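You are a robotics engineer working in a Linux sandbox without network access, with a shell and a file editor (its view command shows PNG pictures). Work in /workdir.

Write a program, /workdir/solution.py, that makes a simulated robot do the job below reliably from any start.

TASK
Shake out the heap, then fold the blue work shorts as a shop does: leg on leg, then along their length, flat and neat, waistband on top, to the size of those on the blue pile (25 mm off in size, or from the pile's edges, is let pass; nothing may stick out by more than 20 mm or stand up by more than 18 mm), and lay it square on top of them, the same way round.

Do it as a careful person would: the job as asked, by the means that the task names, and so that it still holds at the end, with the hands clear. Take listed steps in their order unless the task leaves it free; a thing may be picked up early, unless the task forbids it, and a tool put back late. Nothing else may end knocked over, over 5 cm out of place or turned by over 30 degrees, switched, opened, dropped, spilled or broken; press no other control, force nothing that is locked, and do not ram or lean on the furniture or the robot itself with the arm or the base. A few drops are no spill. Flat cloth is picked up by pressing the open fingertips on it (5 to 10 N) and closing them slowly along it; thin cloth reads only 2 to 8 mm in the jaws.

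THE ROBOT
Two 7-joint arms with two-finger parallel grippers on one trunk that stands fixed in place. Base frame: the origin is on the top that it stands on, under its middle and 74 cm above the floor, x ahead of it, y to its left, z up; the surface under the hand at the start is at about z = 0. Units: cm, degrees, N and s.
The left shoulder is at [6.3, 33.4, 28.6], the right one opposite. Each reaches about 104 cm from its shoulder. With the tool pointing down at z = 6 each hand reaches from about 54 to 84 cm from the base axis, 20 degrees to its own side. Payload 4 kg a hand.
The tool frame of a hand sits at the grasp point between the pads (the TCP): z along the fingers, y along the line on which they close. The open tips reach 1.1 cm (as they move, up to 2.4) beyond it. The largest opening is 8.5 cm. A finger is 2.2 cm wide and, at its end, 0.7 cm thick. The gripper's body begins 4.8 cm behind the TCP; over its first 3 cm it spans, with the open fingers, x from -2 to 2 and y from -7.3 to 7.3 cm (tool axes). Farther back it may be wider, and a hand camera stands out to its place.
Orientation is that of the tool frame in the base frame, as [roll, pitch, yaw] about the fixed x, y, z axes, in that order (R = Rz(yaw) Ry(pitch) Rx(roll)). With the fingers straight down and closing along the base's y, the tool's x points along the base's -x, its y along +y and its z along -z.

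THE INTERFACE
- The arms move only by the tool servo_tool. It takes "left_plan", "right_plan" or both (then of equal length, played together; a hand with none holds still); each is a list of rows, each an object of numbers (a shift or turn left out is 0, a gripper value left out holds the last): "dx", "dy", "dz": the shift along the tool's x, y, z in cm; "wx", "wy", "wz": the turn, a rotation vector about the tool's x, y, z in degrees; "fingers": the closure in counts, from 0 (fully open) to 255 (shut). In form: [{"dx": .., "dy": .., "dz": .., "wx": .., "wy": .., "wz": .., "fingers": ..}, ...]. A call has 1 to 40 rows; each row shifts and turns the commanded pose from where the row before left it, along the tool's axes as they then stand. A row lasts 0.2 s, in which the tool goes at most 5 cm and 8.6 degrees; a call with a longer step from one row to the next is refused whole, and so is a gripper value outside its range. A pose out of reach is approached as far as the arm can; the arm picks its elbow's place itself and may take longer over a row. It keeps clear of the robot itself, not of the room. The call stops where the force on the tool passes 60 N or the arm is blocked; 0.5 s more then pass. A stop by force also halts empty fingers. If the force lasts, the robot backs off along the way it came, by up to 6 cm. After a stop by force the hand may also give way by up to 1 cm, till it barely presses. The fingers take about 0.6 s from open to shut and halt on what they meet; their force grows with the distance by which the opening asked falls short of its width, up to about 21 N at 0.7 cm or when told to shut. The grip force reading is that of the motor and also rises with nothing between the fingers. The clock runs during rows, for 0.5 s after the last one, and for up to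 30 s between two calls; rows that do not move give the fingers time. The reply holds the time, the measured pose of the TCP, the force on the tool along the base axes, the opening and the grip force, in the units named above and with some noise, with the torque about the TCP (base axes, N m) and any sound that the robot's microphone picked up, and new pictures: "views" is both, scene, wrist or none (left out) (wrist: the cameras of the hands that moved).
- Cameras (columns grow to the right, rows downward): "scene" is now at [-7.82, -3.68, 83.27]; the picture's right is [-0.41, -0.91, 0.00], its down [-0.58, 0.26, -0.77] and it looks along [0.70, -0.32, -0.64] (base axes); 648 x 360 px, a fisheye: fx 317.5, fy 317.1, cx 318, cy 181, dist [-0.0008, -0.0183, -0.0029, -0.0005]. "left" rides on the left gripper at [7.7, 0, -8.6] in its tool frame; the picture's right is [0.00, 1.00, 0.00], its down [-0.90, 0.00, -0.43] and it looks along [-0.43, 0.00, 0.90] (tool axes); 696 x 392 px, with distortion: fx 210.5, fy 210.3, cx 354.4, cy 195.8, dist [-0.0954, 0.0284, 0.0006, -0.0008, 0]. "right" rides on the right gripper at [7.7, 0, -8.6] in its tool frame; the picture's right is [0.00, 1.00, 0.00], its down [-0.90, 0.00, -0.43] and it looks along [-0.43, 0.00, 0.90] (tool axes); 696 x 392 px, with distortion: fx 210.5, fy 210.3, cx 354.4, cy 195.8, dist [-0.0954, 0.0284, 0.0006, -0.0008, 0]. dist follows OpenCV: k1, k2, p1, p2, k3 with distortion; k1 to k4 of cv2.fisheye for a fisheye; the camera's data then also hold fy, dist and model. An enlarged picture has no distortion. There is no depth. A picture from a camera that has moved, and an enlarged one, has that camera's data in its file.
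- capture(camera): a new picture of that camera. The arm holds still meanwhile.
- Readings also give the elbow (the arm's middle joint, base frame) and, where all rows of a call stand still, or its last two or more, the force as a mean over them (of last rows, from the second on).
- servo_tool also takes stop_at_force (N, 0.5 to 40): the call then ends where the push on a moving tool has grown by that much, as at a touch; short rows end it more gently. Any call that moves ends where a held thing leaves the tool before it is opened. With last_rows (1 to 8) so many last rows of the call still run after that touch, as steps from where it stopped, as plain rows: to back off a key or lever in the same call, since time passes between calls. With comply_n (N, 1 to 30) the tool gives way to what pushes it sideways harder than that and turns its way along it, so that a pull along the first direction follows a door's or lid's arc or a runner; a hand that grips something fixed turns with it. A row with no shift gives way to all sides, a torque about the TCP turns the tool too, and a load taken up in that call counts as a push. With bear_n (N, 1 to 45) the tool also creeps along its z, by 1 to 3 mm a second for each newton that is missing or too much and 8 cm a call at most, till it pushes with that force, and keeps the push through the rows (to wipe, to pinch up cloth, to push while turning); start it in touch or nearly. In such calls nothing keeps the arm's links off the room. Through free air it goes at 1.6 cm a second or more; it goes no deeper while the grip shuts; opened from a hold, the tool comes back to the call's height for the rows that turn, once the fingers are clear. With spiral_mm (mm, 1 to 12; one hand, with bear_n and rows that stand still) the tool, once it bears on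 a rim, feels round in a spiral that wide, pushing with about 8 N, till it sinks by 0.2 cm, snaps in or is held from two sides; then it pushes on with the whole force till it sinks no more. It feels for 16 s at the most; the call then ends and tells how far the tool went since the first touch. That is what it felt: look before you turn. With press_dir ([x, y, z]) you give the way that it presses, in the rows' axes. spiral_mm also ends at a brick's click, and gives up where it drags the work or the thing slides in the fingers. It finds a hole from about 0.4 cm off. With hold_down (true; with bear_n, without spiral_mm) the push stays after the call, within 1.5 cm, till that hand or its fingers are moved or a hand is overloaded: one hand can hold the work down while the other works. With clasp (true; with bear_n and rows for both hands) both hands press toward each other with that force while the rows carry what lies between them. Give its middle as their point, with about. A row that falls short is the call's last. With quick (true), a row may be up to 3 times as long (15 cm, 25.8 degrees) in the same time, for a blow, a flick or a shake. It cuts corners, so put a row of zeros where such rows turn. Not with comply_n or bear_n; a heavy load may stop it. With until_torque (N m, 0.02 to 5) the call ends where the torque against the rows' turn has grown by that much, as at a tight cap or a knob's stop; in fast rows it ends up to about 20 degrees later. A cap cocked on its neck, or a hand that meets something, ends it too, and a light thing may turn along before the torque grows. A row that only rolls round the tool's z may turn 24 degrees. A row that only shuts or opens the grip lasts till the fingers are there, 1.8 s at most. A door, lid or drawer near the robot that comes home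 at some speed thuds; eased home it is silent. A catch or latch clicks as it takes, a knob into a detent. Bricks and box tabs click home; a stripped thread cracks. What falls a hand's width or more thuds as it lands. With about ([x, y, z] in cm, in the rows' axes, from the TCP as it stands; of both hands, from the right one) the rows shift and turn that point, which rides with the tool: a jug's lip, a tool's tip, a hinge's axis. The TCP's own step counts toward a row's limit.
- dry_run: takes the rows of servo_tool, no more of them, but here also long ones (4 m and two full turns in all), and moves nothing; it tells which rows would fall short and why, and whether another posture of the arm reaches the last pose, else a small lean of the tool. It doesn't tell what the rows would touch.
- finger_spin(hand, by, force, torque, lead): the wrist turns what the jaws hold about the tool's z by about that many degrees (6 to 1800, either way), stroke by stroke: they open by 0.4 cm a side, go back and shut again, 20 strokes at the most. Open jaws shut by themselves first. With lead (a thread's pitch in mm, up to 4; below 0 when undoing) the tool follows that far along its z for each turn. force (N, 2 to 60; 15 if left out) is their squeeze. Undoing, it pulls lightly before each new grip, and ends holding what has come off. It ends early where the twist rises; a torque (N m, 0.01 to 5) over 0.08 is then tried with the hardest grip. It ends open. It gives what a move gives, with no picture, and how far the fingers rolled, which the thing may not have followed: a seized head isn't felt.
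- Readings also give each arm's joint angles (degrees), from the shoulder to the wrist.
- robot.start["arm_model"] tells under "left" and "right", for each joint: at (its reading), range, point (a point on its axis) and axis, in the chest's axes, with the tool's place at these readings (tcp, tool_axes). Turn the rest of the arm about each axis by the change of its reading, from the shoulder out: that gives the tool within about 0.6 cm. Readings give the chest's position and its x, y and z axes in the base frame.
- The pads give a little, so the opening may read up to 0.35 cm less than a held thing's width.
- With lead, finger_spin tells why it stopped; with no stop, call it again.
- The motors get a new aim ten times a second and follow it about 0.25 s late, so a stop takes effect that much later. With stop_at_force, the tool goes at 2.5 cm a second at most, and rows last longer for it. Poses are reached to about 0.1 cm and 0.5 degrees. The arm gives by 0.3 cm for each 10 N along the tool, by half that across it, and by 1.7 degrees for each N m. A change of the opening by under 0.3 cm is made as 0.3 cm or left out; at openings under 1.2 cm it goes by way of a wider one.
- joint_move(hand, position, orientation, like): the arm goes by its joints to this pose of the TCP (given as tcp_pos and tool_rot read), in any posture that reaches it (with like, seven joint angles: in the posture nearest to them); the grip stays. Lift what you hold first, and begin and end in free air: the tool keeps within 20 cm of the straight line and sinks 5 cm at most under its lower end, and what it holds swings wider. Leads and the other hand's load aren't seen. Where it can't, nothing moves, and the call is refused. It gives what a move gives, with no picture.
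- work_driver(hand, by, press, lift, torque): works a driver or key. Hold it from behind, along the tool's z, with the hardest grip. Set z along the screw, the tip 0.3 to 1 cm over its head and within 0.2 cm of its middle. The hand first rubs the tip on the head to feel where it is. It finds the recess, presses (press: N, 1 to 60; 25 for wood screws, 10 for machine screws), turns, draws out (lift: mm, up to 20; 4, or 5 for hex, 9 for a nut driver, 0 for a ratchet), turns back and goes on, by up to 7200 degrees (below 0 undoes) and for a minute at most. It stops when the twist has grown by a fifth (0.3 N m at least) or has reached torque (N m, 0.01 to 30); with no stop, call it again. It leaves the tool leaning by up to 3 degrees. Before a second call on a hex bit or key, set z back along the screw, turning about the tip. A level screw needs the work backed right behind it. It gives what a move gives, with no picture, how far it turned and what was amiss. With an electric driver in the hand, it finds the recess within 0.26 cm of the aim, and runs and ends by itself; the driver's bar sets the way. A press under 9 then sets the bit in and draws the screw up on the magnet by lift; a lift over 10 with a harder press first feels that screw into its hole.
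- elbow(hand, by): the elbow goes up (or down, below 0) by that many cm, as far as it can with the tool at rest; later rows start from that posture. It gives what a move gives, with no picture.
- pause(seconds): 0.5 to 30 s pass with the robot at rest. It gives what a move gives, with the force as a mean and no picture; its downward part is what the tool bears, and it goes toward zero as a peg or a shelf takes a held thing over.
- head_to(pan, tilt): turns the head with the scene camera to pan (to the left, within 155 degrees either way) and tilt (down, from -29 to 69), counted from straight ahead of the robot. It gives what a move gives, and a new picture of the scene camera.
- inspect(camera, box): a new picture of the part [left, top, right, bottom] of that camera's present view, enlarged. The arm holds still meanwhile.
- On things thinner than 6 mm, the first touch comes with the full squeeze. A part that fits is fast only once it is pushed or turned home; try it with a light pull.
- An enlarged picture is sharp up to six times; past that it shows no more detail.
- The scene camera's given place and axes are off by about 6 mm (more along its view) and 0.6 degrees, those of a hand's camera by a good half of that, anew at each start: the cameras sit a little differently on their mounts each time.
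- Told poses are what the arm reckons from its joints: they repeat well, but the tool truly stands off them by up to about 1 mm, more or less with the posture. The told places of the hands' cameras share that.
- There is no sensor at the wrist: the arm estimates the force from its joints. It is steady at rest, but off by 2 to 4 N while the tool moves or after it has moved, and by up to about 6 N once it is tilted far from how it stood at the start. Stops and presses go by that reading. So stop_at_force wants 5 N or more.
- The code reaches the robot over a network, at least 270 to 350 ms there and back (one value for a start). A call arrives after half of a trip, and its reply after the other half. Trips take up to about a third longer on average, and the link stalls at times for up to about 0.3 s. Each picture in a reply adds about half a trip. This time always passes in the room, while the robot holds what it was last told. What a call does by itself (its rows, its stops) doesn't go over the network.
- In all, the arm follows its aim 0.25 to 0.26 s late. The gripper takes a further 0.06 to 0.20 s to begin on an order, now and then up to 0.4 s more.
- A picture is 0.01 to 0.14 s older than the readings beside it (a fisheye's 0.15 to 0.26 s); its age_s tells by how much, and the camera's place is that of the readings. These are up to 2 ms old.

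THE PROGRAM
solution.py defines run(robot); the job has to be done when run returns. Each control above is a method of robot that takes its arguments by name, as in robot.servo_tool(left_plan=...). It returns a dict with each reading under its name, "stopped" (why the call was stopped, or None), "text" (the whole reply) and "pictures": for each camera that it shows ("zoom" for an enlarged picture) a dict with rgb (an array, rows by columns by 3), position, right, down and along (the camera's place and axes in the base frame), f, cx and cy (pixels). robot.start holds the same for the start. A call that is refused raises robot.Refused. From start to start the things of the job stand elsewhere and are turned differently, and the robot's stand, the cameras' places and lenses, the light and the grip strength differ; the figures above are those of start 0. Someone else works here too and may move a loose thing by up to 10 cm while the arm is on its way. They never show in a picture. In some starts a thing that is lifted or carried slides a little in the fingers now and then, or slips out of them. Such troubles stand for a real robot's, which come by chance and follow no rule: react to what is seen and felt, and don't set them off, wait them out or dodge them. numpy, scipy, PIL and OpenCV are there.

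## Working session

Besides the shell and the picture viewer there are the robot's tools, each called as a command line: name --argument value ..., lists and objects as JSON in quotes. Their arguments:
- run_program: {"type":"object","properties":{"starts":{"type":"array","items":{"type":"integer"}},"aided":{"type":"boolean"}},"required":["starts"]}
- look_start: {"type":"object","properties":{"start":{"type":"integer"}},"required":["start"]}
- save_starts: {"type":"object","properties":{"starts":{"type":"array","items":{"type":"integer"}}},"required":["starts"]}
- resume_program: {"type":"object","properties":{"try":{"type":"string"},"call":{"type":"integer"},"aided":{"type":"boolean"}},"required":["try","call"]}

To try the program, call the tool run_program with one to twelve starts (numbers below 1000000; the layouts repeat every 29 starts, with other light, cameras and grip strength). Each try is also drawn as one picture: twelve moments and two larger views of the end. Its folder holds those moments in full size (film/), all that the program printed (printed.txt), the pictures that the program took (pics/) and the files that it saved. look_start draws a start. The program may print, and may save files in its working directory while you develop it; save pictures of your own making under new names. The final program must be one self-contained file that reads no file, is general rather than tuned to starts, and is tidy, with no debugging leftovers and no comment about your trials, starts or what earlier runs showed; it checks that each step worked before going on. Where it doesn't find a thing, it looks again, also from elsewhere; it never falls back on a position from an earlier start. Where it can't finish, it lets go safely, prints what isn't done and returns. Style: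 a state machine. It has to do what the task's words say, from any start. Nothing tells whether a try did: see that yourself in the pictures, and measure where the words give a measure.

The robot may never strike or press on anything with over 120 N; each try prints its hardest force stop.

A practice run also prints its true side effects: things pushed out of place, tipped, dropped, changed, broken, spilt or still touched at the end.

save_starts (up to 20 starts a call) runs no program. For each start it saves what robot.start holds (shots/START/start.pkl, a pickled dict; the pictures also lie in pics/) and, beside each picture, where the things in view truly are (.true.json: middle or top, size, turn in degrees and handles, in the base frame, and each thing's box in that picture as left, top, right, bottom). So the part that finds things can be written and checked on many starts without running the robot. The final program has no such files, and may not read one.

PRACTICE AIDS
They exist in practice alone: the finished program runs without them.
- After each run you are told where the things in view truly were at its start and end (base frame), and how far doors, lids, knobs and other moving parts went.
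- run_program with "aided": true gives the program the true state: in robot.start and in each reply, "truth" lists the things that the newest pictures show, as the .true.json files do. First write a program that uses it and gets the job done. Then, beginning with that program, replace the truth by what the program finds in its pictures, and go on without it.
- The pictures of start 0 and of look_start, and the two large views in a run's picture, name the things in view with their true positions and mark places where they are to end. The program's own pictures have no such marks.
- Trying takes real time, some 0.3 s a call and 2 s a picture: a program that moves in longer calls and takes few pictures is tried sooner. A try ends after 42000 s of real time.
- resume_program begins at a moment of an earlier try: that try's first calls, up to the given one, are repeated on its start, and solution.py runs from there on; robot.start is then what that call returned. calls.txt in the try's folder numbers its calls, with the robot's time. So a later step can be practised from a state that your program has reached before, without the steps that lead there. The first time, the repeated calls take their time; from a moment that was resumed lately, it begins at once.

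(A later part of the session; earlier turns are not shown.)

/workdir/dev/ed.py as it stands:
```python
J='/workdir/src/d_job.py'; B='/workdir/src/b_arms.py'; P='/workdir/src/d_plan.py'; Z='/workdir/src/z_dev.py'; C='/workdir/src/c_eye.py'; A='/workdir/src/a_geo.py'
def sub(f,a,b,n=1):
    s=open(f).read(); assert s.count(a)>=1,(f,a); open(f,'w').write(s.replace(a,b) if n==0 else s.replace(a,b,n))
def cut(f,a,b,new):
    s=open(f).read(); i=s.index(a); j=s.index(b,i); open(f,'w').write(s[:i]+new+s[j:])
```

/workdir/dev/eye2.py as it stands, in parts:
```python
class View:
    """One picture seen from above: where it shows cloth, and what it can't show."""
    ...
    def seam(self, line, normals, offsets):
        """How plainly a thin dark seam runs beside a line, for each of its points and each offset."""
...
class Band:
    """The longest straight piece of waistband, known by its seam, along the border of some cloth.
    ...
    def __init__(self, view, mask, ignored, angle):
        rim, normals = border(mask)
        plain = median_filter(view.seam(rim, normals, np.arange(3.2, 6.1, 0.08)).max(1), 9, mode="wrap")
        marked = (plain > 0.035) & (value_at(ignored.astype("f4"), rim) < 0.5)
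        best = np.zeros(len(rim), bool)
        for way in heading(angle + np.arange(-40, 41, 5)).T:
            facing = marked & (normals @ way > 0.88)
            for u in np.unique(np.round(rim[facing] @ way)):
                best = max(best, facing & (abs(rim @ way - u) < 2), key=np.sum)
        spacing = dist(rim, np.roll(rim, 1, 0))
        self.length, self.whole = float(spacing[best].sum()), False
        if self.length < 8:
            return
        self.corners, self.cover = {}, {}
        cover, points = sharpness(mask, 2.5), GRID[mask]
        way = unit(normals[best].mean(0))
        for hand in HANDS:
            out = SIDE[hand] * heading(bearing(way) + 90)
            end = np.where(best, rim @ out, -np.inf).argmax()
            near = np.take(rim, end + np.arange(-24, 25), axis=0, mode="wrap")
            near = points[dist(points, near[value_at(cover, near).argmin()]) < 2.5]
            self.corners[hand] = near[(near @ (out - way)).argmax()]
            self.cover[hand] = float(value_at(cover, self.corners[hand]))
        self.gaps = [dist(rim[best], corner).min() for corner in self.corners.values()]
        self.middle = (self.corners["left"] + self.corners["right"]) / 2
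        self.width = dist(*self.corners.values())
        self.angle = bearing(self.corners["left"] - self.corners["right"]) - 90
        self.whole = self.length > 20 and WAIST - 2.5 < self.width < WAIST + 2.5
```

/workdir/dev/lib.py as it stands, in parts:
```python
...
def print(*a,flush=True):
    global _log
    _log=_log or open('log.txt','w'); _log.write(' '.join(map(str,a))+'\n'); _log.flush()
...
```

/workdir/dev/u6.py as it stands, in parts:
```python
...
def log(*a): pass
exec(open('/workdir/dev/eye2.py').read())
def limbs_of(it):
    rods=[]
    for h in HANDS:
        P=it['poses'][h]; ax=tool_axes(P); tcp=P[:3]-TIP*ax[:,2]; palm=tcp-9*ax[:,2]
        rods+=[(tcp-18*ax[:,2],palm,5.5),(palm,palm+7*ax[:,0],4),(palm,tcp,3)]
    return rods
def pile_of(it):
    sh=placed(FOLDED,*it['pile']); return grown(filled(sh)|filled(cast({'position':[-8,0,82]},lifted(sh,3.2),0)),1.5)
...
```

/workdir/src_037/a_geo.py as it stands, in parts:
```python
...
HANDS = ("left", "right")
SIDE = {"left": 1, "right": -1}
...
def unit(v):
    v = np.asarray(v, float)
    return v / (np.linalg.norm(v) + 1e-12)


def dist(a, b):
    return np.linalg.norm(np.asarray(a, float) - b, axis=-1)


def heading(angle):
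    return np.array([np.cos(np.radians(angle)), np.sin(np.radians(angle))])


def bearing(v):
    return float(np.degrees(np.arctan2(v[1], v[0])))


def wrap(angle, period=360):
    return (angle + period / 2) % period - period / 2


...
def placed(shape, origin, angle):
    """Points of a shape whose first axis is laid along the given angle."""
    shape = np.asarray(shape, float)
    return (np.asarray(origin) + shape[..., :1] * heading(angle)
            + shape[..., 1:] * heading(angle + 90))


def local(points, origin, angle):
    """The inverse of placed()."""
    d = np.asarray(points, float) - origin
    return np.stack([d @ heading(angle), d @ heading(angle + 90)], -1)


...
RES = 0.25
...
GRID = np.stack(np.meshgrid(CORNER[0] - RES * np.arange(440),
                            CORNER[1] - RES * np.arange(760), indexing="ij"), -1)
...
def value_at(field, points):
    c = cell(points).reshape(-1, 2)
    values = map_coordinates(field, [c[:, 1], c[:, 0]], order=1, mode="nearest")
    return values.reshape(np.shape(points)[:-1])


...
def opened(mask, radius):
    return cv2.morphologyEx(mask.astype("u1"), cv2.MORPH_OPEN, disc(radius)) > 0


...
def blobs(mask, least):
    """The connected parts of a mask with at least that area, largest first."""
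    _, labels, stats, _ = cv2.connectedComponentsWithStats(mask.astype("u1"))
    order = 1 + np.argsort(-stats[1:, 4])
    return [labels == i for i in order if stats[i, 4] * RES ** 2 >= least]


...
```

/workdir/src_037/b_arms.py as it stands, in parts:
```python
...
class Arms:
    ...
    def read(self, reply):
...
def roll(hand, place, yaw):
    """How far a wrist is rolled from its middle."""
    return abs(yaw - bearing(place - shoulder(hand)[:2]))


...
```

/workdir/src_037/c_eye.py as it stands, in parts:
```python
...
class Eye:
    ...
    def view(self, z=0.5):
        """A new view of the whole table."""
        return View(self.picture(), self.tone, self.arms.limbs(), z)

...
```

```bash
cd /workdir; python3 - <<'E'
exec(open('/workdir/dev/ed.py').read())
cut('/workdir/dev/eye2.py','        self.corners, self.cover = {}, {}','        self.gaps','''        self.corners, self.cover = {}, {}
        facing = np.degrees(np.arctan2(normals[:, 1], normals[:, 0]))
        turn, points = wrap(np.roll(facing, -10) - np.roll(facing, 10)), GRID[mask]
        way = unit(normals[best].mean(0))
        for hand in HANDS:
            out = SIDE[hand] * heading(bearing(way) + 90)
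            near = (np.where(best, rim @ out, -np.inf).argmax() + np.arange(-24, 25)) % len(rim)
            sharpest = near[turn[near].argmax()]
            near = points[dist(points, rim[sharpest]) < 3]
            self.corners[hand] = near[(near @ (out - way)).argmax()]
            self.cover[hand] = float(turn[sharpest])
''')
E
python3 dev/u6.py | awk '$0~/len +(1[5-9]|[23])/'
```

```text
  3 032_start0   apex  H0+6 H1+2        len 23.8 ang  -6 width 34.8 sharp [54.63 67.09] gaps [1.  1.9] err [0.1 0.4] GOOD
  4 032_start0   apex  H0+6 H1+2        len 25.1 ang  -6 width 35.2 sharp [57.03 64.85] gaps [1.  1.9] err [0.2 0.3] GOOD whole
  5 032_start0   apex  H0+6 H1+2        len 23.7 ang  -6 width 34.8 sharp [53.49 68.89] gaps [1.6 1.2] err [0.3 0.3] GOOD
  6 032_start0   apex  H0+6 H1+2        len 24.7 ang  -6 width 35.0 sharp [54.4  63.57] gaps [1.2 2. ] err [0.2 0.4] GOOD whole
  7 032_start0   apex  H0+6 H1+2        len 26.2 ang  -6 width 35.0 sharp [54.72 67.22] gaps [1.8 1.5] err [0.2 0.4] GOOD whole
 12 032_start11  apex  H0+4 H1+2        len 15.5 ang  15 width 37.4 sharp [65.94 37.65] gaps [0.8 6.9] err [2.5 0.4] 
 13 032_start11  apex  H0+4 H1+2        len 19.8 ang  13 width 37.5 sharp [67.63 33.96] gaps [0.8 5. ] err [2.4 0.4] 
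 27 032_start15  apex  H1+1 W1+1        len 16.1 ang -16 width 19.3 sharp [100.3   58.09] gaps [1.1 0.1] err [10.3 10. ] 
 28 032_start15  pair  H1+1 H0+2        len 34.0 ang   5 width 36.1 sharp [79.86 74.71] gaps [1.6 1.1] err [0.6 0.6] GOOD whole
 29 032_start15  open                   len 30.2 ang   2 width 33.1 sharp [62.28 72.92] gaps [1.7 1.8] err [0.5 0.3] GOOD
 30 032_start15  open                   len 29.3 ang  -1 width 32.2 sharp [67.08 75.97] gaps [1.7 1.8] err [0.7 0.3] GOOD
 35 032_start17  pair  H0+2 H1+2        len 31.7 ang  -3 width 35.4 sharp [62.79 72.53] gaps [1.3 1.2] err [0.7 0.3] GOOD whole
 36 032_start17  open                   len 32.6 ang  -1 width 34.1 sharp [95.2  67.86] gaps [0.9 1.2] err [0.4 0.9] GOOD
 44 032_start2   apex  H0+6 H1+3        len 20.9 ang  -9 width 22.6 sharp [45.1  58.47] gaps [0.6 2. ] err [14.3  0.9] 
 64 032_start3   pair  H0+1 H1+2        len 33.4 ang  -5 width 36.2 sharp [58.17 66.52] gaps [1.9 1.9] err [0.8 0.3] GOOD whole
 65 032_start3   open                   len 31.8 ang   3 width 33.6 sharp [78.22 81.35] gaps [0.8 1.4] err [1.4 0.8] GOOD
 71 032_start4   pair  H0+3 H1+1        len 34.2 ang  -2 width 36.2 sharp [54.51 70.15] gaps [1.2 1.3] err [0.5 0.1] GOOD whole
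 72 032_start4   open                   len 31.9 ang  -0 width 34.4 sharp [104.47  80.79] gaps [1.2 1.6] err [0.4 0.7] GOOD
 73 032_start4   open                   len 32.0 ang  -9 width 34.6 sharp [101.64  92.32] gaps [1.4 1.4] err [0.5 0.4] GOOD
 93 035_start10  pair  H1+2 H0+1        len 32.4 ang -10 width 35.6 sharp [80.23 64.13] gaps [1.3 1.2] err [0.7 0.1] GOOD whole
106 035_start11  pair  H0+2 H1+1        len 33.8 ang -15 width 35.6 sharp [54.97 69.63] gaps [1.4 1.2] err [0.6 0.3] GOOD whole
116 035_start15  pair  H1+3 H0+2        len 34.6 ang  -1 width 36.4 sharp [83.59 68.57] gaps [1.3 1. ] err [0.3 0.4] GOOD whole
124 035_start16  pair  H0+3 H1+5        len 35.1 ang   1 width 37.0 sharp [51.63 67.76] gaps [1.1 1.3] err [0.6 0.7] GOOD whole
170 035_start28  pair  H1+3 H0+3        len 35.0 ang   2 width 36.9 sharp [74.45 75.76] gaps [1.2 1.1] err [0.5 0.5] GOOD whole
179 035_start3   apex  H0+4 H1+1        len 16.4 ang  19 width 18.9 sharp [55.81 32.8 ] gaps [0.8 2.3] err [ 0.7 16.9] 
181 035_start3   pair  H0+4 H1+1        len 33.1 ang  14 width 34.7 sharp [57.04 65.05] gaps [1.3 0.9] err [0.3 0.4] GOOD
193 035_start5   pair  H1+7 H0+1        len 35.6 ang  -2 width 37.4 sharp [79.01 74.49] gaps [0.9 1.4] err [0.5 0.2] GOOD whole
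213 037_start0   apex  H0+2 H1+4        len 33.1 ang   1 width 36.9 sharp [71.   73.58] gaps [0.9 1.2] err [0.6 0.6] GOOD whole
214 037_start0   apex  H0+3 H1+4        len 32.4 ang   2 width 36.9 sharp [70.34 73.11] gaps [1.1 1.4] err [0.6 0.5] GOOD whole
216 037_start0   apex  H0+2 H1+4        len 30.7 ang   0 width 36.7 sharp [69.33 72.47] gaps [0.7 1.6] err [0.8 0.6] GOOD whole
217 037_start0   apex  H0+3 H1+4        len 30.8 ang  -0 width 36.5 sharp [72.17 76.37] gaps [0.7 1.3] err [0.8 0.5] GOOD whole
222 037_start1   apex  H1+2 H0+4        len 33.2 ang  10 width 35.6 sharp [57.4  75.25] gaps [1.4 1.6] err [1.3 0.5] GOOD whole
225 037_start1   apex  H1+1 H0+2        len 30.5 ang  -8 width 32.5 sharp [71.02 19.46] gaps [0.9 1.9] err [1.7 4.8] 
229 037_start13  pair  H1+1 H0+3        len 32.3 ang   8 width 34.7 sharp [40.75 74.49] gaps [1.  1.9] err [3.3 0.7] 
230 037_start13  open                   len 20.0 ang  -6 width 21.3 sharp [19.75 51.7 ] gaps [1.1 0.9] err [14.4  0.8] 
240 037_start14  pair  H1+0 H0+2        len 34.5 ang   3 width 35.9 sharp [82.57 74.42] gaps [1.  0.9] err [1.1 0.4] GOOD whole
241 037_start14  open                   len 27.6 ang   2 width 37.4 sharp [69.21 55.17] gaps [2.6 5. ] err [0.7 0.8] GOOD whole
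249 037_start16  pair  H0+2 H1+1        len 35.1 ang  -9 width 36.4 sharp [61.   76.12] gaps [0.9 1. ] err [0.4 0.7] GOOD whole
250 037_start16  open                   len 33.8 ang   3 width 36.6 sharp [74.08 60.02] gaps [1.3 2.1] err [0.7 1. ] GOOD whole
257 037_start18  pair  H1+3 H0+3        len 34.7 ang  -9 width 36.0 sharp [70.6  56.48] gaps [1.4 0.6] err [0.3 1.3] GOOD whole
258 037_start18  open                   len 30.9 ang  -2 width 36.9 sharp [68.82 66.68] gaps [2.4 2.1] err [0.4 1.3] GOOD whole
266 037_start19  apex  H1+2 H0+1        len 28.0 ang -34 width 37.4 sharp [40.02 68.28] gaps [9.  0.9] err [0.4 0.3] GOOD whole
268 037_start19  apex  H1+8 H0+1        len 34.5 ang -12 width 36.2 sharp [79.71 67.33] gaps [0.9 1.2] err [0.6 0.8] GOOD whole
283 037_start23  apex  W1+2 H1+17       len 16.9 ang -56 width 21.6 sharp [14.86 65.64] gaps [4.5 0.8] err [5.7 0.4] 
288 037_start24  pair  H0+3 H1+2        len 34.9 ang -11 width 36.0 sharp [57.88 76.69] gaps [0.7 1. ] err [0.8 0.6] GOOD whole
289 037_start24  open                   len 30.9 ang   0 width 37.1 sharp [65.23 45.34] gaps [1.1 4.3] err [0.8 1.2] GOOD whole
303 037_start5   apex  H1+3 H0+1        len 28.7 ang  -7 width 30.3 sharp [42.5  35.58] gaps [1.1 1.2] err [2.9 5.7] 
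305 037_start5   pair  H1+3 H0+2        len 33.9 ang  -5 width 35.5 sharp [75.88 66.45] gaps [1. 1.] err [0.5 0.3] GOOD whole
306 037_start5   open                   len 31.3 ang  -7 width 37.5 sharp [64.63 68.28] gaps [1.3 5.4] err [1.  0.8] GOOD whole
```

```bash
cd /workdir; cat >> dev/eye2.py <<'E'


def seam_line(view, spot):
    """How far from a spot's origin the plainest seam across a halved waist runs, at its two ends."""
    vs, us = np.arange(3, 15.1, RES), np.arange(1.5, 12, 0.08)
    line = placed(np.c_[0 * vs, vs], spot.origin, spot.angle)
    plain = view.seam(line, np.tile(spot.way, (len(vs), 1)), us)
    plain = cv2.dilate(plain, np.ones((1, 5)))
    fits = [(np.median(plain[np.arange(len(vs)), np.linspace(a, b, len(vs)).round().astype(int)]), us[a], us[b])
            for a in range(0, len(us), 2) for b in range(max(a - 40, 0), min(a + 41, len(us)), 2)]
    return max(fits)


class Gap:
    """The gap between the legs of shorts that lie open at a spot."""

    def __init__(self, view, spot):
        us, vs = np.arange(20, 52, RES), np.arange(-16, 16.1, RES)
        lattice = np.stack(np.meshgrid(us, vs, indexing="ij"), -1)
        cloth = value_at(view.cloth.astype("f4"), placed(lattice, spot.origin, spot.angle)) > 0.5
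        rows, middle = [], None
        for u, line in zip(us, cloth):
            bare = vs[~line & (abs(vs - (middle or 0)) < (5 if middle is None else 1.5))]
            if len(bare) < 2:
                rows, middle = [], None
                continue
            middle = np.median(bare)
            right, left = vs[line & (vs < middle)].max(initial=-16), vs[line & (vs > middle)].min(initial=16)
            if len(rows) > 8 and max(rows[-3][1] - right, left - rows[-3][2]) > 1.5 and u > 36:
                break
            rows.append((u, right, left))
            middle = (right + left) / 2
        self.rows = np.reshape(rows, (-1, 3))
        self.ends = []
        if len(rows) > 16:
            points, middle = lattice[cloth], self.rows[-12, 1:].mean()
            for side in (-1, 1):
                leg = points[side * (points[:, 1] - middle) > 0]
                self.ends.append(leg[(leg[:, 0] - 1.2 * side * leg[:, 1] * (leg[:, 0] > 36) - 99 * (leg[:, 0] <= 36)).argmax()])
E
cat > dev/u7.py <<'E'
exec(open('/workdir/dev/u6.py').read().split("if __name__=='__main__':\n  for k")[0])
class Spot:
    def __init__(s,o,a): s.origin,s.angle,s.way=o,a,heading(a)
for k,it in enumerate(D):
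    if it['tag'] in('halved','final','placed'):
        p=pic(it)
        if it['tag']=='halved':
            l=[l for l in open('/workdir/runs/'+it['run']+'/log.txt') if l.startswith('halved')][0]; o=np.array(l.split('[')[1].split(']')[0].split(),float); sp=Spot(o,float(l.split(']')[1].split()[0])); z=0.8
        else: sp=Spot(placed((-15.2,13.7),*it['pile']),it['pile'][1]-90); z=4.6
        print(k,it['run'],it['tag'],np.round(seam_line(View(p,it['tone'],z,[]),sp),3))
    if it['tag']=='open':
        p=pic(it); v=View(p,it['tone'],0.5,limbs_of(it)); m=binary_fill_holes(blobs(opened(v.cloth,0.75),25)[0])
        b=Band(v,m,pile_of(it),bearing(it['C'][:2,:2].mean(0)-it['C'][2:,:2].mean(0)))
        if b.length<20: continue
        edge=np.median([local(GRID[m],b.middle,b.angle)[abs(local(GRID[m],b.middle,b.angle)[:,1]-x)<0.25,0].min() for x in (-3,0,3)])
        g=Gap(v,Spot(placed((edge,0),b.middle,b.angle),b.angle)); print(k,it['run'],'edge %.1f'%edge,g.rows[[0,-12,-1]].round(1).tolist() if len(g.rows)>12 else len(g.rows),np.round(g.ends,1).tolist())
E
python3 dev/u7.py; grep -h -A12 "pile" shots/0/pics/*scene.true.json 2>/dev/null | head -c 1500
```

```text
29 032_start15 edge -1.7 [[27.8, -0.5, 0.5], [39.0, -1.8, 1.8], [41.8, -4.2, 1.5]] [[40.2, -1.8], [45.2, 1.2]]
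30 032_start15 edge -1.6 [[28.0, 0.8, 1.5], [35.2, -3.2, 4.8], [38.0, -5.0, 5.8]] [[36.5, -2.8], [45.0, 6.8]]
36 032_start17 edge 0.4 [[24.8, -4.0, -2.8], [40.2, -6.2, 0.8], [43.0, -6.5, 1.5]] [[43.2, -6.5], [42.8, 1.2]]
37 032_start17 halved [0.121 3.42  3.1  ]
38 032_start17 placed [0.11 4.22 4.06]
39 032_start17 final [0.109 4.06  3.58 ]
65 032_start3 edge -0.4 [[28.5, 0.2, 1.0], [39.5, -2.5, 6.5], [42.2, -3.0, 7.8]] [[43.2, -3.0], [42.0, 7.5]]
72 032_start4 edge -0.8 [[24.0, -1.2, -0.5], [37.2, -2.2, 2.5], [40.0, -3.8, 5.0]] [[39.0, -2.2], [38.8, 2.8]]
73 032_start4 edge -0.5 [[28.0, 0.0, 1.2], [33.5, -2.5, 4.0], [36.2, -12.2, 3.2]] [[36.2, -12.2], [36.5, 3.2]]
241 037_start14 edge -0.9 [[26.2, 0.2, 1.2], [40.8, -3.0, 3.8], [43.5, -3.5, 4.5]] [[43.2, -3.0], [43.2, 4.0]]
242 037_start14 halved [0.079 4.06  3.1  ]
243 037_start14 placed [0.069 4.54  3.74 ]
244 037_start14 final [0.077 4.54  3.9  ]
250 037_start16 edge -1.4 [[28.5, -0.2, 1.0], [39.8, -4.0, 3.5], [42.5, -5.5, 3.8]] [[42.0, -5.0], [46.2, 4.0]]
251 037_start16 halved [0.055 2.46  4.06 ]
252 037_start16 placed [0.072 2.62  5.66 ]
253 037_start16 final [0.091 2.46  5.34 ]
258 037_start18 edge -1.2 [[26.5, -1.5, 0.0], [42.0, -5.0, 3.0], [44.8, -6.0, 3.5]] [[44.5, -5.5], [44.8, 3.5]]
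259 037_start18 halved [0.008 2.78  2.14 ]
260 037_start18 placed [0.006 1.66  3.9  ]
261 037_start18 final [7.000e-03 1.062e+01 1.030e+01]
289 037_start24 edge -1.4 [[25.8, 0.5, 1.5], [41.0, -2.0, 3.2], [43.8, -2.8, 4.2]] [[43.0, -2.0], [43.5, 3.2]]
290 037_start24 halved [0.113 2.62  3.42 ]
291 037_start24 placed [0.104 2.78  3.74 ]
292 037_start24 final [0.107 2.62  3.9  ]
306 037_start5 edge -1.7 [[27.0, -1.0, 0.0], [41.2, -3.8, 3.8], [44.0, -4.0, 4.0]] [[45.8, -4.2], [43.5, 3.5]]
307 037_start5 halved [0.091 5.02  3.9  ]
308 037_start5 placed [0.079 5.98  5.18 ]
309 037_start5 final [0.065 5.82  4.7  ]
```

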